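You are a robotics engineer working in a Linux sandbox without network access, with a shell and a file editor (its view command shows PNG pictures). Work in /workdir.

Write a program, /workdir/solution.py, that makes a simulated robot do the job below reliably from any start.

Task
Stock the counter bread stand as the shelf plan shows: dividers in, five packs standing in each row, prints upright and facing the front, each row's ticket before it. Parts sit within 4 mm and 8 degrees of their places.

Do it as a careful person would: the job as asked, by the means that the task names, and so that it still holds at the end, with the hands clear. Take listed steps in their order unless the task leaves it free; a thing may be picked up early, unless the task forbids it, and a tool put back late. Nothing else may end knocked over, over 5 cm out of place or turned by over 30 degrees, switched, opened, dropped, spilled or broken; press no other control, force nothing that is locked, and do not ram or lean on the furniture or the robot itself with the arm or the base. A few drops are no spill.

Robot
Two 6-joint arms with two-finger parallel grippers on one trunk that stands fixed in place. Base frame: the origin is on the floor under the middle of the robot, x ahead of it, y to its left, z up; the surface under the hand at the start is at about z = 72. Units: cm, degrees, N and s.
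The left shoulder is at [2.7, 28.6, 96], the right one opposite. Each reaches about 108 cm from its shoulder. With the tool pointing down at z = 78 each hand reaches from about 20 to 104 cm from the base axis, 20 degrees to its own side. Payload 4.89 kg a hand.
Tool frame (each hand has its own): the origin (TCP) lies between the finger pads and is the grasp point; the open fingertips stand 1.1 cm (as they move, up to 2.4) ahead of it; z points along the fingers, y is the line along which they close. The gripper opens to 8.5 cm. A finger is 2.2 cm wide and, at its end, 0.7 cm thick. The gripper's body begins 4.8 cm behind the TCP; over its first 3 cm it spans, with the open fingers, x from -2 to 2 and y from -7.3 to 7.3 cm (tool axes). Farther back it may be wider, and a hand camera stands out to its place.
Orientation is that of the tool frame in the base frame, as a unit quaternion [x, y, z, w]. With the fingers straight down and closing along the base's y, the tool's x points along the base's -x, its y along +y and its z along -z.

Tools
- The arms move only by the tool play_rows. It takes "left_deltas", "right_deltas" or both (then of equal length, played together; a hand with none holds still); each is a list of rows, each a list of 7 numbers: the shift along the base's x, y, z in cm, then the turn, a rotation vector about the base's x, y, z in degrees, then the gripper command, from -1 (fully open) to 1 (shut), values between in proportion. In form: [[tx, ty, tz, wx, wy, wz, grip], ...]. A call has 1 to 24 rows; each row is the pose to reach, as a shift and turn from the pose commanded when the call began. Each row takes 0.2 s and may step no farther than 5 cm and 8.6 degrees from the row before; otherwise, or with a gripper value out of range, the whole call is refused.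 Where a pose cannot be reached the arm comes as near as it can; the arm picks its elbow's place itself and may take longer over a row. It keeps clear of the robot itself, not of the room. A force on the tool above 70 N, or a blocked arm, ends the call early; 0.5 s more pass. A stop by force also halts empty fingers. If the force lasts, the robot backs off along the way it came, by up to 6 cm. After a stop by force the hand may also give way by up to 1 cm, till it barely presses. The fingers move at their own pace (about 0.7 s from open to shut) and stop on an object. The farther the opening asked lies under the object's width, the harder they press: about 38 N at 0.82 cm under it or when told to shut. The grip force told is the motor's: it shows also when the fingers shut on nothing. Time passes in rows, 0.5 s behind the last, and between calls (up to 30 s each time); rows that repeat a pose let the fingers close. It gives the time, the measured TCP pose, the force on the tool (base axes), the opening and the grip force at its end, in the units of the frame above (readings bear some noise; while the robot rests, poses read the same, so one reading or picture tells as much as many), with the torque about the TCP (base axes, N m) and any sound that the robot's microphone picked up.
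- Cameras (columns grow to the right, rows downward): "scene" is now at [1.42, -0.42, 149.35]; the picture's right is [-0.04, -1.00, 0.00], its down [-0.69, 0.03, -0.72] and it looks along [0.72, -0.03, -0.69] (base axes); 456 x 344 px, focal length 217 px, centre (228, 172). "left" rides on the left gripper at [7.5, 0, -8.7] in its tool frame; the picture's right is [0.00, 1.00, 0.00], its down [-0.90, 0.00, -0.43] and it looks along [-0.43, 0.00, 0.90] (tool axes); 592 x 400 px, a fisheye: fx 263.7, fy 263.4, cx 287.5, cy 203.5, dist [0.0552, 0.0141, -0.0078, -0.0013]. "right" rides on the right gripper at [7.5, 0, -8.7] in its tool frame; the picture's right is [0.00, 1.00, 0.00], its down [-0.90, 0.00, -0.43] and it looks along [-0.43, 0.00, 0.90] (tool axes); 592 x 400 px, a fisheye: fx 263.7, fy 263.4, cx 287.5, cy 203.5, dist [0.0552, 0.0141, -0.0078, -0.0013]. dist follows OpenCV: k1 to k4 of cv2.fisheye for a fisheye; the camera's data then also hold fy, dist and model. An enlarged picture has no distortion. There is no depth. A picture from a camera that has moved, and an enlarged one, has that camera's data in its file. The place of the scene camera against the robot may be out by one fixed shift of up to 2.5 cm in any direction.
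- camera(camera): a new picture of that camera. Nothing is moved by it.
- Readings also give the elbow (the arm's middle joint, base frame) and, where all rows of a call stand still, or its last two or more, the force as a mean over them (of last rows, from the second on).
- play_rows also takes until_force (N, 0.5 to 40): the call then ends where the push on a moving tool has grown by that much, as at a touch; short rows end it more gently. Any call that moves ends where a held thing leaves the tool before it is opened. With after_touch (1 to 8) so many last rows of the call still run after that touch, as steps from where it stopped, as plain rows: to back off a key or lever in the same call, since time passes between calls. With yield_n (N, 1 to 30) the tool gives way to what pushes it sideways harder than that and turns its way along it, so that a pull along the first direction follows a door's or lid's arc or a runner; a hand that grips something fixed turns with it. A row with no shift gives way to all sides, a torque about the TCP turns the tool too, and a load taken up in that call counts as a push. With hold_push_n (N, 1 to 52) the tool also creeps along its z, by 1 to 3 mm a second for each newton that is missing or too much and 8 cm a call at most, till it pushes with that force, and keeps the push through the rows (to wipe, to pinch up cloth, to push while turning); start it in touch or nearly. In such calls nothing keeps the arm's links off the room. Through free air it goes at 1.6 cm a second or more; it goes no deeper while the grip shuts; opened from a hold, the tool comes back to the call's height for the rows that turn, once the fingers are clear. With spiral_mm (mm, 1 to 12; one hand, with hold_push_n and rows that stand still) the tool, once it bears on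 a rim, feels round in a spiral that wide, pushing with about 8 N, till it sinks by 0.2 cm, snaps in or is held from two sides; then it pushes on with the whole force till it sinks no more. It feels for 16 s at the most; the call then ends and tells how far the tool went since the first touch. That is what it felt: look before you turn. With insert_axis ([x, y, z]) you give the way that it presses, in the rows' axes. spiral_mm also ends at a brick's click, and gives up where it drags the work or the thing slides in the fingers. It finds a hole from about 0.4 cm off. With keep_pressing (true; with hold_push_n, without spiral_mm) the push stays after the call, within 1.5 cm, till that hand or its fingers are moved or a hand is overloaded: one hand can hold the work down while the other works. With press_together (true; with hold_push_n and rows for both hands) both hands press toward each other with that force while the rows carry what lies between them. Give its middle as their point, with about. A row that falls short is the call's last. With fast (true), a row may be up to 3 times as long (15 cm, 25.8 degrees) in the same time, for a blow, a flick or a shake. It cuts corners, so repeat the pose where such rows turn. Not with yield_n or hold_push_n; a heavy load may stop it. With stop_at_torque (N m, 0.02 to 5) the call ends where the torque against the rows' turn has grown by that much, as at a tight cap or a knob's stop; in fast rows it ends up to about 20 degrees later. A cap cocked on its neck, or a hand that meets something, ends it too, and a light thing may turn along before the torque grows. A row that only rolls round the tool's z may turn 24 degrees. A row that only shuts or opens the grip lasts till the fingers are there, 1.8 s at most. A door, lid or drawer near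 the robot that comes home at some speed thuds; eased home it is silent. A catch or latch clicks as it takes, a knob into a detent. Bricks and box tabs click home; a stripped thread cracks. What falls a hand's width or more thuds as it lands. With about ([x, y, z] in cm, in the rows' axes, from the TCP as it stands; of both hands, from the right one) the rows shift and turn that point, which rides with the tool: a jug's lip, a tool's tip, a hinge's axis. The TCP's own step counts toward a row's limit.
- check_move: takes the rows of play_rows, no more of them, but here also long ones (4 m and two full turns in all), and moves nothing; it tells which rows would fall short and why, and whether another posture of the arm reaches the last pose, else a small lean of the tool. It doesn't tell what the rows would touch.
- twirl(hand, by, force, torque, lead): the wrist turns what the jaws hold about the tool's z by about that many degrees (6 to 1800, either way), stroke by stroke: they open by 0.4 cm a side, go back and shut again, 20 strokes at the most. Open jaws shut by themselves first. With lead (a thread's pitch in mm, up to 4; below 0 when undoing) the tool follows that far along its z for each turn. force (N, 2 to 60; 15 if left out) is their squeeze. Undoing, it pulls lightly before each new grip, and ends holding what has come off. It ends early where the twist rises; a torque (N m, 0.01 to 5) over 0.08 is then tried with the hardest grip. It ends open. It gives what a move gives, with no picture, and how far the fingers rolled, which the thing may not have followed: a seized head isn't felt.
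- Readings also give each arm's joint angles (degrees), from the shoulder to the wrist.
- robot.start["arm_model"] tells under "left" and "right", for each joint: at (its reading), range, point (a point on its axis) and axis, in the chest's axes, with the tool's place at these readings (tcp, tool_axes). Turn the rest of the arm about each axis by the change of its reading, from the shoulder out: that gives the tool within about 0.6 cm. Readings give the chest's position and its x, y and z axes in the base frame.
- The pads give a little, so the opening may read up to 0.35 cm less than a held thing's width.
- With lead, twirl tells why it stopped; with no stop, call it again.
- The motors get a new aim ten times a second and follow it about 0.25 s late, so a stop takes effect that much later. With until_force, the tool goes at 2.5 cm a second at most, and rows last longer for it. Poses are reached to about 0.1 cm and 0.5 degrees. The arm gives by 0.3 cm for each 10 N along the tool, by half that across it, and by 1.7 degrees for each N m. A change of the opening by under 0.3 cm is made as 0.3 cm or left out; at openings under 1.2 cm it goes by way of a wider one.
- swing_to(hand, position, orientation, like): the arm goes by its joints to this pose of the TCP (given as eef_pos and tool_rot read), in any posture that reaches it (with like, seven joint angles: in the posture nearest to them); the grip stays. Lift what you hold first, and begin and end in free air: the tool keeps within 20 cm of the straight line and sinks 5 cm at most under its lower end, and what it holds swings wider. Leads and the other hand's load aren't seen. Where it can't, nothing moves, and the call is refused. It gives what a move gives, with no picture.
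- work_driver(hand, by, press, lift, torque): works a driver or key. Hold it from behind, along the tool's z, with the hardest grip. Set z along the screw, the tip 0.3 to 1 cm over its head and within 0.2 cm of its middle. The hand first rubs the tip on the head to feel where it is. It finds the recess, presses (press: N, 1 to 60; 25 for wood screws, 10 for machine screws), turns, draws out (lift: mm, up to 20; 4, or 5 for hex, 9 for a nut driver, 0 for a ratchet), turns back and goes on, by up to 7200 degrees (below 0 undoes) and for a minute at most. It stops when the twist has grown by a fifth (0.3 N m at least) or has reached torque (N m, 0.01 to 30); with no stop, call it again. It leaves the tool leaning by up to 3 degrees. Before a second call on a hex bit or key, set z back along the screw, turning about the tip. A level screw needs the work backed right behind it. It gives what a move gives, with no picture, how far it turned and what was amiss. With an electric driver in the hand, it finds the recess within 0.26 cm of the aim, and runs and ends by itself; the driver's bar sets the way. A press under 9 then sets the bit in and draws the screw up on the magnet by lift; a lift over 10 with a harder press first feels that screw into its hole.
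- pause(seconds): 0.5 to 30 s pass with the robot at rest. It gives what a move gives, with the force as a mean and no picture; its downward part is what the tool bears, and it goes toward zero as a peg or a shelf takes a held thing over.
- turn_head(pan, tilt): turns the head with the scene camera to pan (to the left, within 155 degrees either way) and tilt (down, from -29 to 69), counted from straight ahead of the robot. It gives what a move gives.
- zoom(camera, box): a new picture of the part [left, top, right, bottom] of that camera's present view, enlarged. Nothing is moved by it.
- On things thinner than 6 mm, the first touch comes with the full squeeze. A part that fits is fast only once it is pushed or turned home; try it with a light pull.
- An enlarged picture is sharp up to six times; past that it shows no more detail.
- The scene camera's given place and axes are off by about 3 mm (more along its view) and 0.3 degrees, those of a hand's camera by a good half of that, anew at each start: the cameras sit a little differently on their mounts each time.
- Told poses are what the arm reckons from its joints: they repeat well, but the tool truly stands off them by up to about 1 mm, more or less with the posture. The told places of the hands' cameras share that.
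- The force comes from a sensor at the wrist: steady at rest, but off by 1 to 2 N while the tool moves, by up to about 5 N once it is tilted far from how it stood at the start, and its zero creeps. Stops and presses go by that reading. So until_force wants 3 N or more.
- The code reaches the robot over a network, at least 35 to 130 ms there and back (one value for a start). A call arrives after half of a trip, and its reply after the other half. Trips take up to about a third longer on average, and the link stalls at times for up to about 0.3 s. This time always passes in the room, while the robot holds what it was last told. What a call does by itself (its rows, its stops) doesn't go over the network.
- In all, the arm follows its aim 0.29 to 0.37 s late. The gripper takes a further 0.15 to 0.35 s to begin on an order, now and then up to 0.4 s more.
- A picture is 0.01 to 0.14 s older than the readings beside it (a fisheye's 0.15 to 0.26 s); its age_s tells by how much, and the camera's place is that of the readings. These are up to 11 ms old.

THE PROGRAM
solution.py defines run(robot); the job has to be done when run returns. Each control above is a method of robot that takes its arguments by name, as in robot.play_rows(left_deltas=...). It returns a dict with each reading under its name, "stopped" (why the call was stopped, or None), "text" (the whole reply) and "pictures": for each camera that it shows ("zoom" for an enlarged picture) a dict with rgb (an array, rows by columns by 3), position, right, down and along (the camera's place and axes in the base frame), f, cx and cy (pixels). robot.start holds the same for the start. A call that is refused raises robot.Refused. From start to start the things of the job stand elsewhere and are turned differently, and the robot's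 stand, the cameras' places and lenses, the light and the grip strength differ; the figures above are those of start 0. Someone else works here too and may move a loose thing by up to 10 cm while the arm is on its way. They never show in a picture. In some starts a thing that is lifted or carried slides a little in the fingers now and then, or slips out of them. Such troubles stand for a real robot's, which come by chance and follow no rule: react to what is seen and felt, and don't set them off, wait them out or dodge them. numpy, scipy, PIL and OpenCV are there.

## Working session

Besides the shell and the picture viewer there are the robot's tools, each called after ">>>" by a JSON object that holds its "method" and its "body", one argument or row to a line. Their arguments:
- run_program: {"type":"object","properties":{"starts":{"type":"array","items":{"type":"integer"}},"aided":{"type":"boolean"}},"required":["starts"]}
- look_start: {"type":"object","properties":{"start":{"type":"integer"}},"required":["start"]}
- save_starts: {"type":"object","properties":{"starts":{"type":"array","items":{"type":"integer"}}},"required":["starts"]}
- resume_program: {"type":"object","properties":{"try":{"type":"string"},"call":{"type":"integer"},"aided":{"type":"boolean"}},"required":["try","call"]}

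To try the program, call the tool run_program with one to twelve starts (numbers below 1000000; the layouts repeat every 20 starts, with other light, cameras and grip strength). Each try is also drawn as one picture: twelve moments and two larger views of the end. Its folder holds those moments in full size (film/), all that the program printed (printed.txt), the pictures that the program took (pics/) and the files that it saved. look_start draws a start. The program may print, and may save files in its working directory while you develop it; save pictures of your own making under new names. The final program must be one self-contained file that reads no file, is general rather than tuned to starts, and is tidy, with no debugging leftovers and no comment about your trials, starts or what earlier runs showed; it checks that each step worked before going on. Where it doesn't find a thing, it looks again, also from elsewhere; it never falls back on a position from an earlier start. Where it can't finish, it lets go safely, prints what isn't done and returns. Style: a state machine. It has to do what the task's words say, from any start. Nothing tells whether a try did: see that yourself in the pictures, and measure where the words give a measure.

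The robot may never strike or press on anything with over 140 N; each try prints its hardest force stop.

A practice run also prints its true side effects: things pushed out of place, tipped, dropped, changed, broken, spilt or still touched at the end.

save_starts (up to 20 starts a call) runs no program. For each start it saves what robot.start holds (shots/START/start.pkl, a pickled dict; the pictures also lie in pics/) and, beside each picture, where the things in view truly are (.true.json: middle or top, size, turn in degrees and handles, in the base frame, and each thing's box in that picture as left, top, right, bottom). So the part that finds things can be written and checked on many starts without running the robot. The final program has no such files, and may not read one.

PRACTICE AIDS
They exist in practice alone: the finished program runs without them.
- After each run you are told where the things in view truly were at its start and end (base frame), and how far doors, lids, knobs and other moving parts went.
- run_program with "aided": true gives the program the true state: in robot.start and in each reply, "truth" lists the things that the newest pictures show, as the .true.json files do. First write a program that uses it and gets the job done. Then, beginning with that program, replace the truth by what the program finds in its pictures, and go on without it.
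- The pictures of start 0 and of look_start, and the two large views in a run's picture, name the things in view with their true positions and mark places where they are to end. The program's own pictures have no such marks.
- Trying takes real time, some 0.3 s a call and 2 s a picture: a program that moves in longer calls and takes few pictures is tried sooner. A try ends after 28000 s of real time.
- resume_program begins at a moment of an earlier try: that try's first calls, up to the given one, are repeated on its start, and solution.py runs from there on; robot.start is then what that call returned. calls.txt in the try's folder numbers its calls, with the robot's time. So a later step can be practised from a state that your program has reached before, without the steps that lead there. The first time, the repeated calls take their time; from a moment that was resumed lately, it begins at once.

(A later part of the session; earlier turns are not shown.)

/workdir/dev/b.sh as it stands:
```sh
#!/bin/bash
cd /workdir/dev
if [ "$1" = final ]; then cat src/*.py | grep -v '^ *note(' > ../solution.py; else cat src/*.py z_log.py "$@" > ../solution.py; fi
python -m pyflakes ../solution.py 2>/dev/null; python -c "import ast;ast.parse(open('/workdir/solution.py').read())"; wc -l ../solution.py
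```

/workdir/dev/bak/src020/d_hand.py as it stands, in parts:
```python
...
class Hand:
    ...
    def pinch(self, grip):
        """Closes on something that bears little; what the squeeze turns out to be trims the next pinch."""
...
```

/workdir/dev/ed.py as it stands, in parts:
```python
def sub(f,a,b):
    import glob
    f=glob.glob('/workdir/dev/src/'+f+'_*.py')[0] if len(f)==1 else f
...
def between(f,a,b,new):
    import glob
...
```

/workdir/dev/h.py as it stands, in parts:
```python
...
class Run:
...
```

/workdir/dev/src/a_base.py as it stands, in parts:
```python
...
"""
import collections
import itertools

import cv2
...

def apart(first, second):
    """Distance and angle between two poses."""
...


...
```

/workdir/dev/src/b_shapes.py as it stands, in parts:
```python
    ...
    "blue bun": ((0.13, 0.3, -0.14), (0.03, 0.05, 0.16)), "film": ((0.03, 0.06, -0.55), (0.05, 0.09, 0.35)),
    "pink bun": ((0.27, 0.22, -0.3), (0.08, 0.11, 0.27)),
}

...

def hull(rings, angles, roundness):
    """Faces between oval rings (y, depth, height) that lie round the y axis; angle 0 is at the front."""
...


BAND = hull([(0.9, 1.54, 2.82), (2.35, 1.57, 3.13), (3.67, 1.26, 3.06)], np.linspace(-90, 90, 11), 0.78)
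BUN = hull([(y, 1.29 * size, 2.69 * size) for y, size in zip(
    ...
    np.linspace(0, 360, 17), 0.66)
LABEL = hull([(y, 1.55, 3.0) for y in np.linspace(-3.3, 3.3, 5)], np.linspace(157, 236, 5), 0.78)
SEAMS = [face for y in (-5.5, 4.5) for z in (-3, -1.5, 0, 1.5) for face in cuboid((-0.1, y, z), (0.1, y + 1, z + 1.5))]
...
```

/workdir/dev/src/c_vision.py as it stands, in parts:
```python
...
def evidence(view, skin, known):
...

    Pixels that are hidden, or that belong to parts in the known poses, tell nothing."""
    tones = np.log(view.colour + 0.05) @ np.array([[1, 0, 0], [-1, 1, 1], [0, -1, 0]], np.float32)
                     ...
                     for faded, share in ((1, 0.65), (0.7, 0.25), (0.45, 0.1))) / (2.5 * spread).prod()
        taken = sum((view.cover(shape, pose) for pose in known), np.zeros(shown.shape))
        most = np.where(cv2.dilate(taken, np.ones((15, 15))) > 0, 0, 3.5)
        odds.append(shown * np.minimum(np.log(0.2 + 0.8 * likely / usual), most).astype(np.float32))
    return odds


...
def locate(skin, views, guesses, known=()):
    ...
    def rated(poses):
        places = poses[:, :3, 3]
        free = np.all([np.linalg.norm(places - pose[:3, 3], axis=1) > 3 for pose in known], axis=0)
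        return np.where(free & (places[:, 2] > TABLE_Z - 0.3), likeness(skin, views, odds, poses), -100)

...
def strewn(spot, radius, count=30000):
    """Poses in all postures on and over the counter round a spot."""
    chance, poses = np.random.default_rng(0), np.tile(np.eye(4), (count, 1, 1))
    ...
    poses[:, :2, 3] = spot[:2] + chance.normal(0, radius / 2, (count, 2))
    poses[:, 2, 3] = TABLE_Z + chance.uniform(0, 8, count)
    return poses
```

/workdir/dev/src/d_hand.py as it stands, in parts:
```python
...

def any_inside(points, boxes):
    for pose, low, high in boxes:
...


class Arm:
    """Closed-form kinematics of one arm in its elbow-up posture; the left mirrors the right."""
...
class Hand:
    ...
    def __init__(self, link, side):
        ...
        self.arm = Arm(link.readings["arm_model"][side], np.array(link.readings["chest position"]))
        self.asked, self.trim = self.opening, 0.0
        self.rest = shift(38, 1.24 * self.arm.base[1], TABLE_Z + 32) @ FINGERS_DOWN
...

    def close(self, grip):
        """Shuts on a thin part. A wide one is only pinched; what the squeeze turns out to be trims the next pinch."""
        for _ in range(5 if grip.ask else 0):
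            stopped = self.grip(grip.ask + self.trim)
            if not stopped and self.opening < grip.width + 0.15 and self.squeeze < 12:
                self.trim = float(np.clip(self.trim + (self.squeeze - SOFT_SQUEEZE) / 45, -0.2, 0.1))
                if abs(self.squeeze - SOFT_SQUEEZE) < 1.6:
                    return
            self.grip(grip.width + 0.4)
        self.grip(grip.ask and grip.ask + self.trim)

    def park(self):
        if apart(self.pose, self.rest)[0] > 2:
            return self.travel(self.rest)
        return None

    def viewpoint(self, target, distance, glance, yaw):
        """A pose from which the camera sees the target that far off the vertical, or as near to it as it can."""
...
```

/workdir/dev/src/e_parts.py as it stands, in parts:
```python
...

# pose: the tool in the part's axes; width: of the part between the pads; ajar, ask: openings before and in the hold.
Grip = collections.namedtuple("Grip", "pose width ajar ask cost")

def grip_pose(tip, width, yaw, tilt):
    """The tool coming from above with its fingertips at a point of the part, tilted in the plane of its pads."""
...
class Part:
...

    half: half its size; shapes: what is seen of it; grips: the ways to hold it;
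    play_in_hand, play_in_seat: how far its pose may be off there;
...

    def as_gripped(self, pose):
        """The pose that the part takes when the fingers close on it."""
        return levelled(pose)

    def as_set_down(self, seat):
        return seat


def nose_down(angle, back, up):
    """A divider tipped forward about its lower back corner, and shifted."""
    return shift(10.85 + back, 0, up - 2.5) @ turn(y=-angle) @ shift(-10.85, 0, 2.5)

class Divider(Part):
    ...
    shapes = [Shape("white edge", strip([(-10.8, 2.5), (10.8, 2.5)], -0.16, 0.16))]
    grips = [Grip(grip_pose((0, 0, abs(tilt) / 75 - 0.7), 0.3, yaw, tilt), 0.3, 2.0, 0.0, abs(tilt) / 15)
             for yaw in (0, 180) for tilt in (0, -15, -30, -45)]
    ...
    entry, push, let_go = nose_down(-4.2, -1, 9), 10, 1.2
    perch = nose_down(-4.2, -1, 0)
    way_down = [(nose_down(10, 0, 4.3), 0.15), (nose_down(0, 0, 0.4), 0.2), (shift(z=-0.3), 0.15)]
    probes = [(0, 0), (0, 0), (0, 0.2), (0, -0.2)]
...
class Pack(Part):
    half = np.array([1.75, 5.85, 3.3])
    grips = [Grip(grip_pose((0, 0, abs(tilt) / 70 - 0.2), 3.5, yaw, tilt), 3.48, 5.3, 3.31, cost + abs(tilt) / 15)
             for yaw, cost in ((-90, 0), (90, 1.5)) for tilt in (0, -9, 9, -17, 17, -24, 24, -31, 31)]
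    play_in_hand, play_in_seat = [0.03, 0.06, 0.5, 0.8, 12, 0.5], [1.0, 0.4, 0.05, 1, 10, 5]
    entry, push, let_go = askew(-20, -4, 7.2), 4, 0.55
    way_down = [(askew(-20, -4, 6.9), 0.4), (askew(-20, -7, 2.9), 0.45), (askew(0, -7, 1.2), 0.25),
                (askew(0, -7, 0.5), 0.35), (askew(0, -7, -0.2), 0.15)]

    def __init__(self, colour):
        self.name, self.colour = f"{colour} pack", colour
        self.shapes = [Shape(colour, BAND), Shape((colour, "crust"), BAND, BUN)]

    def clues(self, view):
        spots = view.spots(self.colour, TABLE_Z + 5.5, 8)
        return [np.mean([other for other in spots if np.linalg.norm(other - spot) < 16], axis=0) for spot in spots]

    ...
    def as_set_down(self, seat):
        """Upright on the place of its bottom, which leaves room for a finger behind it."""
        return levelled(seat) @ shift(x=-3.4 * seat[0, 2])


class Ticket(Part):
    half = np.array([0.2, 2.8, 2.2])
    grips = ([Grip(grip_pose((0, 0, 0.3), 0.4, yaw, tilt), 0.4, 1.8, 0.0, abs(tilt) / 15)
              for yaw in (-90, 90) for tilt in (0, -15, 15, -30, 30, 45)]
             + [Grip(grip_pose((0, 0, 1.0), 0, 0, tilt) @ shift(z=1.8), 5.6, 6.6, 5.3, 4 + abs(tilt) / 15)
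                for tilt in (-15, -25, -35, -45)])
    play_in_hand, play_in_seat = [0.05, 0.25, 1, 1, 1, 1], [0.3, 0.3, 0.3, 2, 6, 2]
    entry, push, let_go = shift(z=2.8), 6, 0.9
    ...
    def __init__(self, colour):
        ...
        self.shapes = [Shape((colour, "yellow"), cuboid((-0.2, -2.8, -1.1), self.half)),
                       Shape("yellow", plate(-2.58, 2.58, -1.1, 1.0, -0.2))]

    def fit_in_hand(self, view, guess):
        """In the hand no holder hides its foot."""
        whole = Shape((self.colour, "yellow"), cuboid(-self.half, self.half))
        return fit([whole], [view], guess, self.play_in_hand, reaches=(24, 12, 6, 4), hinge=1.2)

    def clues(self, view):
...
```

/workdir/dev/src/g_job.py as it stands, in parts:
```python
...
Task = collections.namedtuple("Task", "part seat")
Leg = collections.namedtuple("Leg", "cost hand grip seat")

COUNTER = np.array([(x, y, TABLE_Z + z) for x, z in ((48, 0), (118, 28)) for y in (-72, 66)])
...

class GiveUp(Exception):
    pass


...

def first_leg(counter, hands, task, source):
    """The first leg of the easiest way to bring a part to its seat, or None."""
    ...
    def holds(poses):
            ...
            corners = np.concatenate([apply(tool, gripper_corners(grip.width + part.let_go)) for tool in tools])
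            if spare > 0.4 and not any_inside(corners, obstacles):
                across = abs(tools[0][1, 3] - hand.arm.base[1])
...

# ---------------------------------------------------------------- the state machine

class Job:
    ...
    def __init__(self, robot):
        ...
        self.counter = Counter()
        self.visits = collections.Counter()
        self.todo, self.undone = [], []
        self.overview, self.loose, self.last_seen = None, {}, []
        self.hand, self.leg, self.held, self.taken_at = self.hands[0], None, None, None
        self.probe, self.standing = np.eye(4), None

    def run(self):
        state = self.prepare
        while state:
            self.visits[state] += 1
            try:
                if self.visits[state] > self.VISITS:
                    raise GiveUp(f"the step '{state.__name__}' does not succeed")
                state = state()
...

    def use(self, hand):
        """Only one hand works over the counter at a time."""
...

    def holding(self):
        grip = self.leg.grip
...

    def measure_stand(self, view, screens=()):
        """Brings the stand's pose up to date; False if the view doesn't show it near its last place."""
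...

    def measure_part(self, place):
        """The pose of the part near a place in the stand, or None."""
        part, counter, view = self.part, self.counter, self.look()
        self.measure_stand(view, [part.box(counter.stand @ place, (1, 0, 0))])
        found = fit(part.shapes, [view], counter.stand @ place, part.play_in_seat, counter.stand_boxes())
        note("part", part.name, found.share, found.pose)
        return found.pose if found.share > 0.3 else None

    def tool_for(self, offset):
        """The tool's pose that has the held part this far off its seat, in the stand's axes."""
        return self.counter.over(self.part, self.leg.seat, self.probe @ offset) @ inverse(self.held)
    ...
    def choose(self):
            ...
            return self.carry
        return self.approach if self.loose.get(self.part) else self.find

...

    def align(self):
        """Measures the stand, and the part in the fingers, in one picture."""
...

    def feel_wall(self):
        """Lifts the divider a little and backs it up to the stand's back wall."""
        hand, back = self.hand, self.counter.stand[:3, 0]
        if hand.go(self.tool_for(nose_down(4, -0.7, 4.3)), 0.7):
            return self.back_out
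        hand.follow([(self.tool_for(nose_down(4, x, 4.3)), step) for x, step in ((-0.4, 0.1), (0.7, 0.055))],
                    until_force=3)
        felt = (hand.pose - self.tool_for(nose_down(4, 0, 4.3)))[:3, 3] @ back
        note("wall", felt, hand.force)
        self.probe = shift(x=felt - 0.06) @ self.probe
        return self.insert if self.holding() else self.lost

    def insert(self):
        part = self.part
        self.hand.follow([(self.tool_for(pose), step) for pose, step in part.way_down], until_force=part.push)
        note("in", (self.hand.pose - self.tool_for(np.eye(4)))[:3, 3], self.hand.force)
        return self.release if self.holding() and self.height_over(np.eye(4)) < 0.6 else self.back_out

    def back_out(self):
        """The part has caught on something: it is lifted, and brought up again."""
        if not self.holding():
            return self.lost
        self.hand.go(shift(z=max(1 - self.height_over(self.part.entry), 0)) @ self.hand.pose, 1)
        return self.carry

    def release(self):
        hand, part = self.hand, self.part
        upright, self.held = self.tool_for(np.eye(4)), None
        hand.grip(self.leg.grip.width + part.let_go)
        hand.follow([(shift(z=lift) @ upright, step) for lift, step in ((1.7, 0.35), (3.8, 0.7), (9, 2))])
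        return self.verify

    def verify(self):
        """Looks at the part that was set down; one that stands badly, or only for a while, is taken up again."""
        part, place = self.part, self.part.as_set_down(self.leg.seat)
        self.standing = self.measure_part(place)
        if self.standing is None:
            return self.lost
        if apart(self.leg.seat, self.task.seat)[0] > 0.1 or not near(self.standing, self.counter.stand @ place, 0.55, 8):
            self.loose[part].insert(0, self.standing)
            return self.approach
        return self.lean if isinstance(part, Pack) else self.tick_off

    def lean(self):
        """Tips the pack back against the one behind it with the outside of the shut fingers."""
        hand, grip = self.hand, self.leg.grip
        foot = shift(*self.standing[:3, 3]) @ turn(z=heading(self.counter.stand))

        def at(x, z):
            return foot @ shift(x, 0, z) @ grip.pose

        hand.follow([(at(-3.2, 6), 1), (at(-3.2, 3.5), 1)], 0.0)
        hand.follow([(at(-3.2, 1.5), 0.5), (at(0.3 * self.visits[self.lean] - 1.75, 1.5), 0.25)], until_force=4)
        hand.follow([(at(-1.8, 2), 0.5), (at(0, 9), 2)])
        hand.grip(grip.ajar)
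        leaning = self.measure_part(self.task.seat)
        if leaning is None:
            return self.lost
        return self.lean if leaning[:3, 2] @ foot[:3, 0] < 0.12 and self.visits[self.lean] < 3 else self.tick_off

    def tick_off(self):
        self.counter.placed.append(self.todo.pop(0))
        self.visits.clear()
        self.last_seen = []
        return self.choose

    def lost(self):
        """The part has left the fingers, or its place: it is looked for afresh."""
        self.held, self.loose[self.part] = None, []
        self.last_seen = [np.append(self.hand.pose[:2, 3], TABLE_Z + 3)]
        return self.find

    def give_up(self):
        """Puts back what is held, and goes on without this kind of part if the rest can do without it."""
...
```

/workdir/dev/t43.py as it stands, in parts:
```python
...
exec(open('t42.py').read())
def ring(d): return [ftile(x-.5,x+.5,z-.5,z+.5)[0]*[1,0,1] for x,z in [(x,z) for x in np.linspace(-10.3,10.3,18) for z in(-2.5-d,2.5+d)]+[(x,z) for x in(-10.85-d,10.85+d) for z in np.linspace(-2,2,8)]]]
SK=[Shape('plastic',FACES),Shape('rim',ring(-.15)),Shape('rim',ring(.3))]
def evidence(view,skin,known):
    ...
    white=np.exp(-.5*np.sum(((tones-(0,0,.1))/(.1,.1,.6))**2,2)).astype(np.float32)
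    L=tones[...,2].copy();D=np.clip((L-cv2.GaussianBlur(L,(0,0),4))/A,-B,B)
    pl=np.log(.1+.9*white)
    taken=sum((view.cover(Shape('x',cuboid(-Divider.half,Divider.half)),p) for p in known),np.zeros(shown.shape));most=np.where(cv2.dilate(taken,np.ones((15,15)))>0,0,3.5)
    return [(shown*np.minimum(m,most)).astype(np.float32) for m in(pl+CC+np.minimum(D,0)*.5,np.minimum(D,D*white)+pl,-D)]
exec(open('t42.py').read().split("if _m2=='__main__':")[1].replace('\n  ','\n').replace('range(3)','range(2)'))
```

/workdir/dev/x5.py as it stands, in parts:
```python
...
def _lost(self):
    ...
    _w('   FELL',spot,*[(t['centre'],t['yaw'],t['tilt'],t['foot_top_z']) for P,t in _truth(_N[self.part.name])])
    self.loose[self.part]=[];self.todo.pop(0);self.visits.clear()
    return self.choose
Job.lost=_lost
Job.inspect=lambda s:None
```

```bash
cd /workdir/dev && sed -i 's/np.linspace(-2,2,8)\]\]\]/np.linspace(-2,2,8)]]/' t43.py && export OMP_NUM_THREADS=1 OPENBLAS_NUM_THREADS=1 && (A=.015 B=1.2 CC=.15 python t43.py > /tmp/a.txt & A=.03 B=1.2 CC=.1 python t43.py > /tmp/b.txt; wait; paste /tmp/a.txt /tmp/b.txt)
```

```text
3 | 6 [ 6.9 -2.1 11.2] t70/0 | 5 [  9.7 -14.7 -17.1] t41/85	3 | 7 [ 6.7  0.3 12.7] t53/0 | 3 [ 12.3 -14.1   0.3] t57/0
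4 | 4 [18.4  4.  -3.2] t87/88 | 1 [ 22.5 -11.3  -4.9] t37/88	4 | 3 [19.  -3.1  2.9] t87/88 | 3 [  4.1  12.9 -16.2] t73/88
8 | 7 [ -0.7 -12.7  -9.8] t59/123 | 5 [ 7.   5.9 -2.1] t74/123	8 | 4 [-1.2 16.9 -4.4] t45/123 | 4 [ 0.2 -6.8 -0.7] t80/123
9 | 4 [ 1.   5.4 11.2] t58/11 | 3 [-11.8 -18.2  -3.2] t66/11	9 | 3 [-9.   9.  -5.9] t68/11 | 2 [-13.9  -9.1   2.8] t23/11
13 | 13 [  5.9   1.9 -13.1] t86/11 | 7 [  5.4  16.3 -20.1] t55/11	13 | 12 [  6.1   2.9 -13. ] t83/11 | 3 [-7.  -3.2 27.9] t82/11
14 | 3 [-12.2  15.4   1.5] t46/11 | 2 [-8.2 22.9  3.9] t34/11	14 | 2 [-2.7 18.1  8.3] t51/11 | 1 [ 11.4 -18.9   8.6] t70/11
18 | 17 [ -8.  -12.4  11.5] t47/128 | 7 [ -1.4  -9.4 -14.4] t86/0	18 | 6 [ -4.1 -11.7 -12.7] t82/0 | 7 [ -5.6 -17.7   3.4] t21/128
19 | 12 [-11.5   5.6  -9. ] t72/90 | 3 [-2.6 11.   8.7] t82/90	19 | 6 [-9.7  6.6 -8.4] t78/90 | 1 [-20.2   3.8   4.2] t35/90
23 | 10 [ -8.4 -18.4 -13.4] t43/0 | 9 [-5.1  0.7  5.9] t61/0	23 | 7 [ -5.9  18.3 -14.8] t46/0 | 8 [  5.6 -12.8   8.8] t43/0
24 | 10 [-0.1 -1.3 -0.1] t17/90 | 11 [ -5.6  -9.5 -12.5] t56/11	24 | 7 [-5.  -2.6 -2.3] t38/90 | 8 [  3.4   8.2 -12.1] t54/11
28 | 11 [ -6.2  16.  -13.5] t44/0 | 11 [ 9.8 -6.9  9. ] t41/0	28 | 7 [  1.1 -16.8 -11.9] t43/0 | 6 [ 7.  18.1  4.3] t52/0
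29 | 9 [ -4.2 -11.6  12.1] t49/0 | 4 [-0.8 19.9 16.8] t60/90	29 | 6 [ -5.5   1.  -15.8] t78/0 | 5 [ -1.1 -10.2   0.8] t74/0
33 | 8 [ -8.3  12.4 -15.7] t46/0 | 8 [-9.9  3.4 11.1] t78/0	33 | 7 [ -3.3  12.  -16.9] t52/0 | 6 [ 9.5 -3.2  9.4] t56/0
34 | 10 [ -2.2  15.7 -11.6] t45/0 | 7 [-8.1 -1.7 11.5] t80/0	34 | 6 [ 3.2 10.8 -0.3] t70/0 | 8 [ 10.1 -12.2  -5.9] t21/0
38 | 6 [  8.6   0.  -19.1] t86/89 | 6 [-3.2 -7.5  7.7] t86/89	38 | 6 [10.4 -0.9 16.3] t57/89 | 4 [-3.4 -6.9  8.2] t84/89
39 | 8 [13.4  5.3 14.6] t47/88 | 5 [ -3.5 -17.    3.9] t21/89	39 | 5 [ 16.9   4.7 -15.2] t57/88 | 4 [13.1 14.   3.6] t78/88
```

```bash
cd /workdir/dev && python - <<'E'
s=open('t43.py').read()
s=s.replace("SK=[Shape('plastic',FACES),Shape('rim',ring(-.15)),Shape('rim',ring(.3))]","SK=[Shape('plastic',[f for a,b in zip(xs[::2],xs[2::2]) for c,d in zip(zs,zs[1:]) for f in ftile(a,b,c,d)]),Shape('rim',ring(-.15))]")
s=s.replace("D=np.clip((L-cv2.GaussianBlur(L,(0,0),4))/A,-B,B)","L=np.maximum(L,-.25);D=(L-cv2.GaussianBlur(L,(0,0),2));D=D/(A+cv2.dilate(abs(D),np.ones((7,7))))")
s=s.replace("(pl+CC+np.minimum(D,0)*.5,np.minimum(D,D*white)+pl,-D)","(pl+CC*np.clip(1+5*L,-1,1.5)+np.minimum(D,0),B*np.maximum(D,0)*white-.7)")
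open('t43.py','w').write(s)
E
export OMP_NUM_THREADS=1 OPENBLAS_NUM_THREADS=1 && (A=.015 B=7 CC=.3 python t43.py > /tmp/a.txt & A=.008 B=7 CC=.2 python t43.py > /tmp/b.txt; wait; paste /tmp/a.txt /tmp/b.txt)
```

```text
3 | 42 [ 0.1  0.3 -0.4] t63/85 | 16 [17.8 -4.7 -3.2] t78/0	3 | 36 [ 0.1  0.5 -0.2] t61/85 | 19 [-4.9 -1.4 -8. ] t87/0
4 | 26 [ 0.3 -1.1  0.4] t64/88 | 21 [ 2.8 -0.9 -0.1] t60/85	4 | 17 [-1.  -0.3  0.6] t33/85 | 13 [-10.2   8.8  11.5] t82/88
8 | 28 [ -4.    6.4 -15.6] t90/123 | 19 [-0.9  1.1  0.2] t32/123	8 | 23 [  2.7  -4.9 -16.5] t84/123 | 13 [13.1 -8.6  0.8] t75/0
9 | 31 [ 0.2 10.1 11.4] t71/123 | 24 [ 2.8 -4.7 13.7] t82/11	9 | 22 [-2.1 -8.4 13.1] t76/123 | 19 [-2.2  6.4 -7.7] t88/11
13 | 34 [-6.5  1.2  5. ] t71/11 | 23 [  6.  -12.5 -25.3] t69/11	13 | 25 [-6.6  1.1  5. ] t70/11 | 15 [ -4.3   5.8 -26.6] t83/11
14 | 27 [ 6.5 -3.7  3.2] t81/11 | 19 [ -8.5 -13.7 -21.9] t59/11	14 | 19 [ 6.5 -5.7  1.5] t54/11 | 13 [-12.6  -1.9  24.8] t75/11
18 | 36 [-7.7 -7.6 14.3] t62/128 | 18 [-6.3  5.8  5.3] t66/0	18 | 29 [-9.5 -5.2 14.2] t65/128 | 19 [  4.4 -13.1  15.6] t58/128
19 | 26 [0.  0.3 0.7] t66/90 | 22 [ -9.9   1.2 -11.5] t81/90	19 | 23 [ 0.4 -2.2  1.7] t31/90 | 23 [-4.  12.6 -7.6] t38/90
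23 | 33 [-6.6 18.6 15.1] t49/0 | 29 [-8.4  3.   5.4] t89/0	23 | 22 [  8.7 -17.9  14.6] t47/0 | 20 [-7.8  2.7  5.3] t90/0
24 | 40 [ 0.7 -0.5  0.5] t67/90 | 36 [ -5.7 -13.5 -18.5] t45/90	24 | 34 [-0.8 -0.5 -0.5] t65/90 | 22 [ -2.3 -16.8 -15.5] t35/90
28 | 27 [  3.1 -19.4  15. ] t49/0 | 32 [-6.1 -5.3 12.5] t68/0	28 | 18 [ -3.2 -21.6  13.2] t37/0 | 19 [9.5 6.5 7.6] t81/0
29 | 21 [ 2.   7.  17.7] t67/90 | 18 [ -6.3  -9.8 -18.8] t46/90	29 | 21 [-0.2 -1.  -0.1] t22/0 | 22 [ -4.2 -15.3   8.1] t61/0
33 | 28 [ 3.8 17.  16.2] t47/0 | 23 [-2.6 -9.4 14.5] t74/0	33 | 20 [  3.8 -15.9 -17.1] t51/0 | 16 [ -1.9 -12.   13.9] t75/0
34 | 30 [ -0.6 -15.8 -16.2] t51/0 | 22 [-9.4 -5.7 10.6] t71/0	34 | 21 [  0.9 -15.5  15. ] t47/0 | 17 [-2.9 -1.8 16.6] t84/0
38 | 53 [-0.1  0.1  0. ] t86/89 | 23 [  4.1  17.9 -16.3] t66/89	38 | 41 [-0.   0.1  0. ] t84/89 | 19 [ -7.9 -13.2  -3.6] t65/89
39 | 63 [ 0.  -0.1 -0. ] t90/89 | 54 [0.  0.1 0. ] t86/88	39 | 29 [ 0.4  2.1 -1.4] t19/89 | 26 [ 0.1 -1.8  0.9] t36/88
```

```bash
cd /workdir/dev && rm -rf bak/src026 && cp -r src bak/src026 && cat > e7.py <<'E'
from ed import sub, between
sub('a','import collections\n','import collections\nimport dataclasses\n')
sub('a','''def apart(first, second):''','''def angle_between(first, second):
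    return np.degrees(np.arccos(np.clip(unit(first) @ unit(second), -1, 1)))


def roll_and_lean(pose):
    """The turns about x and then about y that take the levelled pose to this one."""
    return np.degrees([np.arcsin(np.clip(pose[2, 1], -1, 1)), np.arctan2(-pose[2, 0], pose[2, 2])])


def apart(first, second):''')
sub('b','''    "pink bun": ((0.27, 0.22, -0.3), (0.08, 0.11, 0.27)),
''','''    "pink bun": ((0.27, 0.22, -0.3), (0.08, 0.11, 0.27)), "yellow": ((0, 0.9, -0.15), (0.05, 0.25, 0.35)),
''')
sub('b','''def hull(rings''','''def tiles(across, upward, x):
    """An upright face, cut into tiles at the given y and z, that looks away from the origin."""
    return [face[::-1] if x > 0 else face for sides in zip(across, across[1:]) for ends in zip(upward, upward[1:])
            for face in plate(*sides, *ends, x)]


def hull(rings''')
sub('b','''LABEL = hull(''','''FILM = hull([(y, 1.6 * depth, 3.1) for y, depth in zip(
    (-4.4, -3.3, -1.7, 0, 1.7, 3.3, 4.4), (0.45, 0.85, 1, 1, 1, 0.85, 0.45))], np.linspace(0, 360, 17), 0.78)
LABEL = hull(''')
sub('b','''BAND = hull(''','''def uncovered(faces, cover, gap):
    """Those of the faces that lie at least so far from all faces of the cover."""
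    middles = np.mean(cover, axis=1)
    return [face for face in faces if np.linalg.norm(middles - np.mean(face, axis=0), axis=1).min() > gap]


BAND = hull(''')
sub('c','''    Pixels that are hidden, or that belong to parts in the known poses, tell nothing."""''','''    Pixels that are hidden, or that a known part (skin, pose) accounts for, tell nothing."""''')
sub('c','''        taken = sum((view.cover(shape, pose) for pose in known), np.zeros(shown.shape))
        most = np.where(cv2.dilate(taken, np.ones((15, 15))) > 0, 0, 3.5)
''','''        taken = [view.cover(other, pose) for others, pose in known for other in others if other.paint == shape.paint]
        most = np.where(cv2.dilate(sum(taken, np.zeros(shown.shape)), np.ones((15, 15))) > 0, 0, 3.5)
''')
sub('c','> 3 for pose in known]','> 3 for _, pose in known]')
sub('c','''    """Poses in all postures on and over the counter round a spot."""''','''    """Poses in all postures round a spot."""''')
sub('c','TABLE_Z + chance.uniform(0, 8, count)','spot[2] + chance.uniform(-3, 6, count)')

between('d','def any_inside','class Arm','''def lattice(boxes):
    """Points all through the boxes."""
    shares = np.array(list(itertools.product((0, 0.5, 1), (0, 0.5, 1), np.linspace(0, 1, 6))))
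    return np.concatenate([apply(pose, low + shares * np.subtract(high, low)) for pose, low, high in boxes])


def count_inside(points, boxes):
    count = 0
    for pose, low, high in boxes:
        local = (points - pose[:3, 3]) @ pose[:3, :3]
        count += np.all((local > low) & (local < high), axis=-1).sum()
    return count


''')
sub('d','not any_inside(','not count_inside(')
sub('d','self.asked, self.trim = self.opening, 0.0','self.asked, self.trims = self.opening, collections.defaultdict(float)')
between('d','    def close(self, grip):','    def park','''    def close(self, grip):
        """Shuts on a hard part. A soft one is pinched, and the squeeze that this gives trims the next pinch."""
        trim = self.trims[grip.width]
        for _ in range(6 if grip.soft else 0):
            stopped = self.grip(grip.ask + trim)
            if not stopped and self.opening < grip.width + 0.15 and self.squeeze < 12:
                trim += (self.squeeze - SOFT_SQUEEZE) / 45
                if abs(self.squeeze - SOFT_SQUEEZE) < 1.6:
                    self.trims[grip.width] = max(trim, -0.2)
                    return
            self.grip(grip.width + 0.4)
        self.grip(grip.ask + trim)

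    def holds(self, grip):
        return max(self.asked, 0.15) < self.opening < grip.width + 0.5 and self.squeeze > 0.7

''')

between('e','# pose: the tool in','def grip_pose','''@dataclasses.dataclass(frozen=True, eq=False)
class Grip:
    """The tool's pose in the part's axes, the part's width between the pads, and the openings before and in the hold."""

    pose: np.ndarray
    width: float
    ajar: float
    ask: float
    cost: float = 0.0
    soft: bool = False


''')
between('e','''    half: half its size;''','def nose_down','''    half: half its size; shapes: its outlines as it stands; skin: its paints on all sides;
    grips: the ways to hold it for setting it down; edge_grips: the ways to take it up when it has fallen over;
    play_in_hand, play_in_seat: how far its pose may be off there;
    entry: its offset from the seat where it is still free; way_down: the offsets from there on, with their pace;
    push: the force that ends that way; probes: sideways shifts to try in turn if it catches;
    let_go: by how much the fingers open from it; glance: how far off the vertical it is best seen."""

    skin, edge_grips, least_evidence = [], [], np.inf
    symmetries = [np.eye(4)]
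    glance = 13

    def fit_in_hand(self, view, guess):
        return fit(self.shapes, [view], guess, self.play_in_hand, reaches=(24, 12, 6, 4), hinge=0.8)

    def box(self, pose, margin=0.0):
        return pose, -self.half - margin, self.half + margin

    def as_gripped(self, pose):
        """The pose that the part takes when the fingers close on it; what looks nearly upright or flat is so."""
        angles = roll_and_lean(pose)
        square = 90 * np.round(angles / 90)
        roll, lean = np.where(np.abs(angles - square) < (4, 10), square, angles)
        return levelled(pose) @ turn(x=roll) @ turn(y=lean)

    def as_set_down(self, seat):
        return seat

    def is_in(self, seat, pose):
        return any(near(seat @ symmetry, pose, 0.55, 8) for symmetry in self.symmetries)


''')
sub('e','''0.3, yaw, tilt), 0.3, 2.0, 0.0, abs(tilt) / 15)''','''0.3, yaw, tilt), 0.3, 2.5, 0.0)''')
sub('e','''    perch = nose_down(-4.2, -1, 0)
''','''    symmetries = [np.eye(4), turn(z=180)]
    perch = nose_down(-4.2, -1, 0)
''')
sub('e','''3.48, 5.3, 3.31, cost + abs(tilt) / 15)
             for yaw, cost in ((-90, 0), (90, 1.5)) for tilt in (0, -9, 9, -17, 17, -24, 24, -31, 31)]
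''','''3.48, 5.3, 3.31, cost, soft=True)
             for yaw, cost in ((-90, 0), (90, 1.5)) for tilt in (0, -9, 9, -17, 17, -24, 24, -31, 31)]
    edge_grips = [Grip(turn(y=side) @ grip_pose((0, y, -1.2), 6.5, yaw, tilt), 6.6, 8.2, 6.4, soft=True)
                  for side in (-90, 90) for y in (-1.3, 1.3) for yaw in (-90, 90) for tilt in (0, -20, 20)]
    least_evidence = 18
''')
sub('e','''                (askew(0, -7, 0.5), 0.35), (askew(0, -7, -0.2), 0.15)]
''','''                (askew(0, -7, 0.5), 0.35), (askew(0, -7, -0.2), 0.15)]
    probes = [(0, 0), (-0.2, 0), (-0.3, -0.3), (-0.3, 0.3)]
''')
sub('e','''Shape((colour, "crust"), BAND, BUN)]
''','''Shape((colour, "crust"), BAND, BUN)]
        self.skin = [Shape(colour, BAND), Shape(f"{colour} seam", SEAMS), Shape("label", LABEL),
                     Shape(f"{colour} bun", uncovered(BUN, BAND + LABEL, 0.85)),
                     Shape("film", uncovered(FILM, BAND + LABEL, 0.7))]
''')
between('e','''    def as_gripped(self, pose):
        upright = levelled''','''    def as_set_down(self, seat):
        """Upright''','''    def as_gripped(self, pose):
        """The fingers rock a leaning pack upright; one that has tipped far over they right only in part."""
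        roll, lean = roll_and_lean(pose)
        if abs(lean) > 62:
            return super().as_gripped(pose)
        rolled = levelled(pose) @ turn(x=roll if abs(roll) > 4 else 0)
        if -12 < lean < 25:
            return rolled @ shift(x=-2.3 * np.sin(np.radians(lean)))
        return rolled @ turn(y=np.clip(0.75 * lean, -33, 33))

''')
sub('e','''        return levelled(seat) @ shift(x=-3.4 * seat[0, 2])
''','''        return levelled(seat) @ shift(x=-3.4 * seat[0, 2])

    def is_in(self, seat, pose):
        """Whether it stands on its place, however it leans."""
        foot = untwist(inverse(self.as_set_down(seat)) @ self.as_set_down(pose))
        return bool(np.all(np.abs([*foot[:3], *roll_and_lean(pose), foot[5]]) < (1.1, 0.9, 0.6, 8, 38, 9)))
''')
sub('e','''0.4, 1.8, 0.0, abs(tilt) / 15)''','''0.4, 1.8, 0.0)''')
sub('e','''5.6, 6.6, 5.3, 4 + abs(tilt) / 15)
                for tilt in (-15, -25, -35, -45)])
''','''5.6, 6.6, 5.3, 4)
                for tilt in (-15, -25, -35, -45)])
    edge_grips = [Grip(turn(y=side * slant) @ grip_pose((0, 0, -0.7), 5.6, yaw, 0), 5.6, 6.8, 5.3)
                  for side in (-1, 1) for slant in (75, 90, 120, 150) for yaw in (0, 180)]
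    least_evidence = 7
''')
sub('e','''                       Shape("yellow", plate(-2.58, 2.58, -1.1, 1.0, -0.2))]
''','''                       Shape("yellow", plate(-2.58, 2.58, -1.1, 1.0, -0.2))]
        across = np.linspace(-2.8, 2.8, 9)
        self.skin = [Shape(colour, tiles(across, np.linspace(-2.2, 2.2, 7), 0.2),
                           tiles(across, (1.0, 1.6, 2.2), -0.2), tiles(across, (-2.2, -1.8, -1.3), -0.2),
                           *(cuboid((-0.2, y, z), (0.2, y + 1.4, z + 0.01)) for y in across[:-1:2] for z in (-2.2, 2.2))),
                     Shape("yellow", tiles(0.92 * across, np.linspace(-1.3, 1.0, 4), -0.2))]
''')

between('g','def first_leg','# ---------------------------------------------------------------- the state machine','''def cheapest(legs):
    return min(legs, key=lambda leg: leg.cost, default=Leg(np.inf, None, None, None))


class Planner:
    """Finds the easiest way to bring a part to its seat: straight, by way of a stop, or from hand to hand."""

    def __init__(self, counter, hands, task):
        part = self.part = task.part
        self.hands, self.obstacles = hands, counter.obstacles()

        def legs_into(seat):
            return [Leg(cost, *hold, seat) for hold, cost in self.holds(counter.way_in(part, seat), part.grips).items()]

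        straight = [leg for symmetry in part.symmetries for leg in legs_into(task.seat @ symmetry)]
        self.legs = list(straight)
        for legs in map(legs_into, counter.stops(part)):
            onward = self.joined({(leg.hand, leg.grip): leg.cost for leg in legs}, straight)
            self.legs += [leg._replace(cost=leg.cost + 3 + onward.cost) for leg in legs]

    def holds(self, poses, grips):
        """What it costs to hold the part in all these poses, for each hand and grip that can."""
        costs = {}
        for grip in grips:
            tools, corners = [pose @ grip.pose for pose in poses], gripper_corners(grip.width + self.part.let_go)
            slant = angle_between(tools[0][:3, 2], -UP)
            if slant > 60 or count_inside(np.array([apply(tool, corners) for tool in tools]), self.obstacles):
                continue
            for hand in self.hands:
                spare = min(map(hand.arm.spare, [shift(z=max(TRAVEL_Z - tools[0][2, 3], 8)) @ tools[0], *tools]))
                if spare > 0.4:
                    across = abs(tools[0][1, 3] - hand.arm.base[1])
                    costs[hand, grip] = grip.cost / 2 + slant / 30 + max(0.0, 1 - spare / 2) + across / 100
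        return costs

    @staticmethod
    def joined(holds, legs):
        """The cheapest of the legs that begin with one of the holds."""
        return cheapest(leg._replace(cost=leg.cost + holds.get((leg.hand, leg.grip), np.inf)) for leg in legs)

    def first_leg(self, source, crowd, failures):
        """The leg that takes the part up, with the fingers off the crowd of boxes and by a grip that hasn't failed."""
        pose = self.part.as_gripped(source)
        holds = self.holds([pose], self.part.grips + self.part.edge_grips)
        for hand, grip in holds:
            touches = count_inside(lattice(gripper_boxes(pose @ grip.pose, grip.ajar)), crowd)
            holds[hand, grip] += touches / 8 + 2 * failures[grip]
        return self.joined(holds, self.legs + [self.offer(*hold) for hold in holds if hold[1] in self.part.edge_grips])

    def offer(self, hand, grip):
        """The leg that ends with the part held out to the other hand; its seat is a pose in the air."""
        inward = (1, -np.sign(hand.arm.base[1]), -0.3)
        offers = [Leg(8 + angle_between((pose @ grip.pose)[:3, 2], inward) / 15, hand, grip, pose, True)
                  for pose in MEETINGS]
        return cheapest(leg._replace(cost=leg.cost + self.take_over(leg).cost)
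                        for leg in offers if leg.cost < 11 and hand.arm.spare(leg.seat @ grip.pose) > 2)

    def take_over(self, offer):
        """The leg by which the other hand takes what is held out, without touching the hand that holds it."""
        giver = [(pose, np.subtract(low, 0.3), np.add(high, 0.3))
                 for pose, low, high in gripper_boxes(offer.grip.pose, offer.grip.width)]
        grips = [grip for grip in self.part.grips
                 if not count_inside(lattice(gripper_boxes(grip.pose, grip.ajar)), giver)]
        return self.joined(self.holds([offer.seat], grips), [leg for leg in self.legs if leg.hand is not offer.hand])


''')
sub('g','''Leg = collections.namedtuple("Leg", "cost hand grip seat")
''','''Leg = collections.namedtuple("Leg", "cost hand grip seat in_the_air", defaults=[False])
''')
sub('g','''

class GiveUp''','''MEETINGS = [shift(68, 0, TABLE_Z + 30) @ turn(z=yaw) @ turn(x=roll) for yaw in range(0, 360, 15) for roll in (0, -20, 20)]


class GiveUp''')
E
PYTHONPATH=. python e7.py && sed -i 's/any_inside/count_inside/g' src/g_job.py && sed -n 1,14p src/g_job.py
```

```text
# ---------------------------------------------------------------- what is known of the counter

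# seat: the part's pose in the stand's axes.
Task = collections.namedtuple("Task", "part seat")
Leg = collections.namedtuple("Leg", "cost hand grip seat in_the_air", defaults=[False])

COUNTER = np.array([(x, y, TABLE_Z + z) for x, z in ((48, 0), (118, 28)) for y in (-72, 66)])
SWEEP = [np.array([x, y * way, TABLE_Z + 3]) for x, way in ((65, 1), (90, -1)) for y in (-50, -25, 0, 25, 50)]
MEETINGS = [shift(68, 0, TABLE_Z + 30) @ turn(z=yaw) @ turn(x=roll) for yaw in range(0, 360, 15) for roll in (0, -20, 20)]


class GiveUp(Exception):
    pass
```

```bash
cd /workdir/dev && cat > e8.py <<'E'
from ed import sub, between
sub('e','(75, 90, 120, 150)','(75, 90, 120)')
sub('g','-np.sign(hand.arm.base[1]), -0.3)','-1.2 * np.sign(hand.arm.base[1]), -0.1)')
between('g','        self.visits = collections.Counter()','    def run(self):','''        self.todo, self.undone = [], []
        self.visits, self.failures = collections.Counter(), collections.Counter()   # of states, of grips; per task
        self.overview = None                          # the newest view of the whole counter
        self.loose = collections.defaultdict(list)    # the poses of the parts to take, the next one first
        self.last_seen = []                           # spots at which to look first
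        self.seen = None                              # the pose of a part that was set down or traced
        self.crowd = None                             # boxes of the things round it, if it was traced
        self.hand, self.leg = self.hands[0], None     # the hand over the counter, and what is planned for the part
        self.held = self.taken_at = None              # the part's pose in the tool's axes; the tool's when taking it up
        self.probe = np.eye(4)                        # a shift of the seat, found by touch or by trial

''')
sub('g','''    def use(self, hand):''','''    def planner(self):
        return Planner(self.counter, self.hands, self.task)

    def use(self, hand):''')
between('g','    def holding(self):','    def measure_stand','''    def traced(self, spots):
        """Looks from three sides at one spot after the other, till the part shows there in whatever posture."""
        part, counter = self.part, self.counter
        for spot in spots if part.skin else []:
            views = [view for yaw in (-100, 0, 100) for view in self.views_of([spot], 28, max(part.glance, 25), yaw)]
            if len(views) < 2:
                continue
            known = [(other.skin, counter.stand @ seat) for other, seat in counter.placed if other.skin]
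            found = locate(part.skin, views, strewn(spot, 12), known + [(part.skin, pose) for pose in self.loose[part]])
            note("part", part.name, found.share, found.pose)
            if found.share > part.least_evidence:
                kinds = dict.fromkeys(task.part for task in self.todo)
                others = [(kind, pose) for kind in kinds for pose in self.loose[kind] or kind.sightings(views[1])]
                self.seen, self.last_seen = found.pose, [found.pose[:3, 3]]
                self.crowd = [kind.box(pose, -0.1) for kind, pose in others if apart(pose, found.pose)[0] > 3]
                self.crowd += counter.stand_boxes() + counter.part_boxes()
                return True
        return False

    def holding(self):
        return self.leg.hand.holds(self.leg.grip)

    def seize(self, leg, pose):
        """Goes down over a part and closes the fingers on it. If they don't hold it, they come up again."""
        hand, grip = leg.hand, leg.grip
        tool = pose @ grip.pose
        stopped = hand.go(raised(tool, 4.5), 1.5) or hand.go(tool, 0.5, until_force=5 if grip.soft else 6)
        short = apart(hand.pose, tool)[0] + 0.2 if stopped else 0
        if short < 1.1:
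            if stopped:
                hand.go(raised(tool, short))
            hand.close(grip)
            note("seize", short, hand.opening, hand.squeeze, hand.force)
            if hand.holds(grip):
                self.leg, self.held = leg, inverse(raised(tool, short)) @ pose
                return True
            hand.grip(grip.ajar)
        hand.go(raised(tool, 8), 2)
        self.failures[grip] += 1
        return False

''')
sub('g','''def cheapest(legs):''','''def raised(tool, distance):
    """The tool drawn upward in the plane of its pads."""
    return shift(*(distance * frame(UP, tool[:3, 1])[:3, 0])) @ tool


def cheapest(legs):''')
sub('g','return found.pose if found.share > 0.3 else None','return found.pose if found.share > part.least_share else None')
sub('e','''    glance = 13
''','''    glance, least_share = 13, 0.3
''')
sub('e','least_evidence = 18','least_share, least_evidence = 0.5, 18')
between('g','        return self.approach if self.loose.get','    def align','''        return self.approach if self.loose[self.part] else self.find

    def find(self):
        """Has a hand look where the part was last, where the scene camera gives a clue, and at last all over."""
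        again, self.crowd = self.visits[self.find] > 1, None
        if again:
            self.look_over_counter()
        self.overview.screens = self.counter.plan_boxes() + self.counter.part_boxes(0.5)
        spots = self.last_seen + self.part.clues(self.overview)
        for group in (spots, SWEEP) if again else (spots,):
            for view in self.views_of(group, 27, self.part.glance):
                self.loose[self.part] = self.loose_parts(view)
                if self.loose[self.part]:
                    return self.approach
            if again and self.traced(group):
                return self.judge
        if again:
            raise GiveUp(f"a {self.part.name} is not to be found")
        return self.find

    def approach(self):
        """Picks a hand and a grip, and hovers over the part. One that can't be had waits till its fellows are gone."""
        poses = self.loose[self.part]
        self.leg = self.planner().first_leg(poses[0], self.crowd or [], self.failures)
        if len(poses) > 1 and (self.leg.cost > 20 or sum(self.failures.values()) > 2):
            poses.pop(0)
            self.failures.clear()
            self.crowd = None
            return self.approach
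        if self.leg.cost == np.inf:
            raise GiveUp(f"no hand can bring the {self.part.name} to its place")
        note("leg", self.leg.hand.side, (self.part.grips + self.part.edge_grips).index(self.leg.grip), self.leg.cost, self.leg.seat[:3, 3])
        hover = raised(self.part.as_gripped(poses[0]) @ self.leg.grip.pose, 8)
        if self.use(self.leg.hand).travel(hover, self.leg.grip.ajar):
            self.failures[self.leg.grip] += 1
            return self.approach
        return self.aim if self.crowd is None else self.grasp

    def aim(self):
        """Looks again, and goes on only if the part is right under the fingers."""
        source, view = self.loose[self.part][0], self.look()
        if count_inside(source[:3, 3], [(self.counter.stand, (-14, -19, 0), (13, 19, 12))]):
            found = fit(self.part.shapes, [view], source, self.part.play_in_seat)
            seen = [found.pose] + self.loose[self.part][1:] if found.share > 0.4 else []
        else:
            seen = self.loose_parts(view, source)
        self.loose[self.part], self.last_seen = seen, [source[:3, 3]]
        if not seen:
            return self.trace
        note("part", self.part.name, 1, seen[0])
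        return self.grasp if near(levelled(seen[0]), levelled(source), 1.5, 6) else self.approach

    def grasp(self):
        if not self.seize(self.leg, self.part.as_gripped(self.loose[self.part].pop(0))):
            return self.trace
        self.taken_at = self.hand.pose
        return self.carry

    def carry(self):
        hand, leg = self.use(self.leg.hand), self.leg
        hand.go(shift(z=3) @ hand.pose, 1)
        stopped = self.holding() and hand.travel(leg.seat @ inverse(self.held) if leg.in_the_air else self.lookout())
        if not self.holding():
            return self.lost
        if stopped:
            return self.carry
        return self.check_offer if leg.in_the_air else self.align

    def check_offer(self):
        """The other hand looks at what is held out; if it is held otherwise than thought, it is held out anew."""
        giver = self.leg
        self.hand = next(hand for hand in self.hands if hand is not giver.hand)
        if self.traced([giver.seat[:3, 3]]) and not near(self.seen, giver.seat, 0.8, 15):
            held = inverse(giver.hand.pose) @ self.seen
            leg = self.planner().offer(giver.hand, dataclasses.replace(giver.grip, pose=inverse(held)))
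            if leg.cost < np.inf and self.visits[self.check_offer] < 4:
                self.leg, self.held = leg, held
                return self.carry
        return self.take_over if self.holding() else self.lost

    def take_over(self):
        giver, taker = self.leg, self.planner().take_over(self.leg)
        if taker.hand.travel(raised(giver.seat @ taker.grip.pose, 8), taker.grip.ajar):
            return self.check_offer
        if not self.seize(taker, giver.seat):
            return self.check_offer
        giver.hand.grip(giver.grip.ajar)
        giver.hand.go(giver.hand.pose @ shift(z=-10), 1)
        giver.hand.park()
        return self.carry

''')
between('g','    def feel_wall','    def back_out','''    def feel_wall(self):
        """Lifts the divider a little and backs it up to the stand's back wall, till it gets no farther."""
        hand, back, felt = self.hand, self.counter.stand[:3, 0], -0.7
        start, wall, beyond = (self.tool_for(nose_down(4, x, 4.3)) for x in (felt, 0, 0.9))
        if hand.go(start, 0.7):
            return self.back_out
        for _ in range(5):
            hand.go(beyond, 0.06, until_force=3)
            before, felt = felt, (hand.pose - wall)[:3, 3] @ back
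            note("wall", felt, hand.force)
            if -0.3 < felt < before + 0.06:
                break
        self.probe = shift(x=felt - 0.06) @ self.probe
        return self.insert if self.holding() else self.lost

    def insert(self):
        part = self.part
        self.hand.follow([(self.tool_for(pose), step) for pose, step in part.way_down], until_force=part.push)
        note("in", (self.hand.pose - self.tool_for(np.eye(4)))[:3, 3], self.hand.force)
        height = self.height_over(np.eye(4))
        if self.holding() and height < 0.6:
            return self.release
        return self.feel_slot if self.holding() and height < 1.6 and isinstance(part, Ticket) else self.back_out

    def feel_slot(self):
        """A ticket that stands on its holder's rim feels round for the slot."""
        self.hand.play([self.hand.pose] * 2, hold_push_n=6, spiral_mm=4, insert_axis=[0, 0, -1])
        off = (self.hand.pose - self.tool_for(np.eye(4)))[:3, 3] @ self.counter.stand[:3, :3]
        note("in", off, self.hand.force)
        self.probe = shift(*off[:2]) @ self.probe
        return self.release if self.holding() and off[2] < 0.45 else self.back_out

''')
between('g','    def verify','    def give_up','''    def verify(self):
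        place = self.part.as_set_down(self.leg.seat)
        return self.judge if self.measure_part(place) else self.trace

    def judge(self):
        """A part that is not in its seat is taken up again; a pack in its seat has to lean like its fellows."""
        if not self.part.is_in(self.counter.stand @ self.task.seat, self.seen):
            self.loose[self.part].insert(0, self.seen)
            return self.approach
        if isinstance(self.part, Pack) and not 9 < roll_and_lean(self.seen)[1] < 21.5 and self.visits[self.lean] < 3:
            return self.lean
        return self.tick_off

    def lean(self):
        """With the outside of the shut fingers, tips an upright pack back, or pushes in the foot of one that slouches."""
        hand, grip, stand = self.use(self.leg.hand), self.leg.grip, self.counter.stand
        middle = shift(*self.seen[:3, 3]) @ turn(z=heading(stand))

        def at(x, z):
            return middle @ shift(x, 0, z) @ grip.pose

        if roll_and_lean(self.seen)[1] < 15:
            height, end = 1.5, 0.3 * self.visits[self.lean] - 1.75
        else:
            height, end = -0.5, (inverse(middle) @ stand @ self.task.seat)[0, 3] - 2.6
        hand.travel(at(-3.2, 8), 0.0)
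        hand.go(at(-3.2, 3.5), 1)
        hand.follow([(at(-3.2, height), 0.5), (at(end, height), 0.25)], until_force=4)
        hand.follow([(at(end - 0.4, height + 0.5), 0.5), (at(end + 1.4, 9), 2)])
        hand.grip(grip.ajar)
        return self.judge if self.measure_part(self.task.seat) else self.trace

    def tick_off(self):
        self.counter.placed.append(self.todo.pop(0))
        self.begin_task()
        return self.choose

    def lost(self):
        """The part has left the fingers."""
        self.held, self.last_seen = None, [np.append(self.leg.hand.pose[:2, 3], TABLE_Z + 3)]
        self.use(self.leg.hand)
        return self.trace

    def trace(self):
        """Looks for the part in any posture near where it was last."""
        return self.judge if self.traced(self.last_seen) else self.find

''')
between('g','    def measure_part','    def tool_for','''    def measure_part(self, place):
        """Measures the part's pose near a place in the stand; False if it doesn't show there."""
        part, counter, view = self.part, self.counter, self.look()
        self.measure_stand(view, [part.box(counter.stand @ place, (1, 0, 0))])
        found = fit(part.shapes, [view], counter.stand @ place, part.play_in_seat, counter.stand_boxes())
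        note("part", part.name, found.share, found.pose)
        self.seen, self.crowd, self.last_seen = found.pose, None, [found.pose[:3, 3]]
        return found.share > part.least_share

''')
sub('g','''        self.visits.clear()
        self.last_seen = []
        return self.choose

    def inspect''','''        self.begin_task()
        return self.choose

    def inspect''')
sub('g','''    def planner(self):''','''    def begin_task(self):
        self.visits.clear()
        self.failures.clear()
        self.crowd, self.last_seen = None, []

    def planner(self):''')
E
PYTHONPATH=. python e8.py && ./b.sh && grep -h -A3 -E "^(verify|lean)" ../runs/025_start*/res.txt | awk '/^[a-z]/{s=$1} /^   part/{k=s" "($2=="divider"?$2:$3); v=($2=="divider"?$3:$4); a[k]=a[k]" "int(v*10)} END{for(k in a){n=split(a[k],b," ");delete h;for(i=1;i<=n;i++)h[b[i]]++;printf "%s:",k;for(j=0;j<10;j++)printf " %d",h[j];print ""}}'
```

```text
1727 ../solution.py
verify pack: 0 0 0 0 0 2 15 93 38 0
verify divider: 0 0 0 0 0 0 0 0 0 20
verify ticket: 0 0 0 0 3 6 0 0 2 23
lean pack: 0 0 0 1 0 0 17 90 31 0
```

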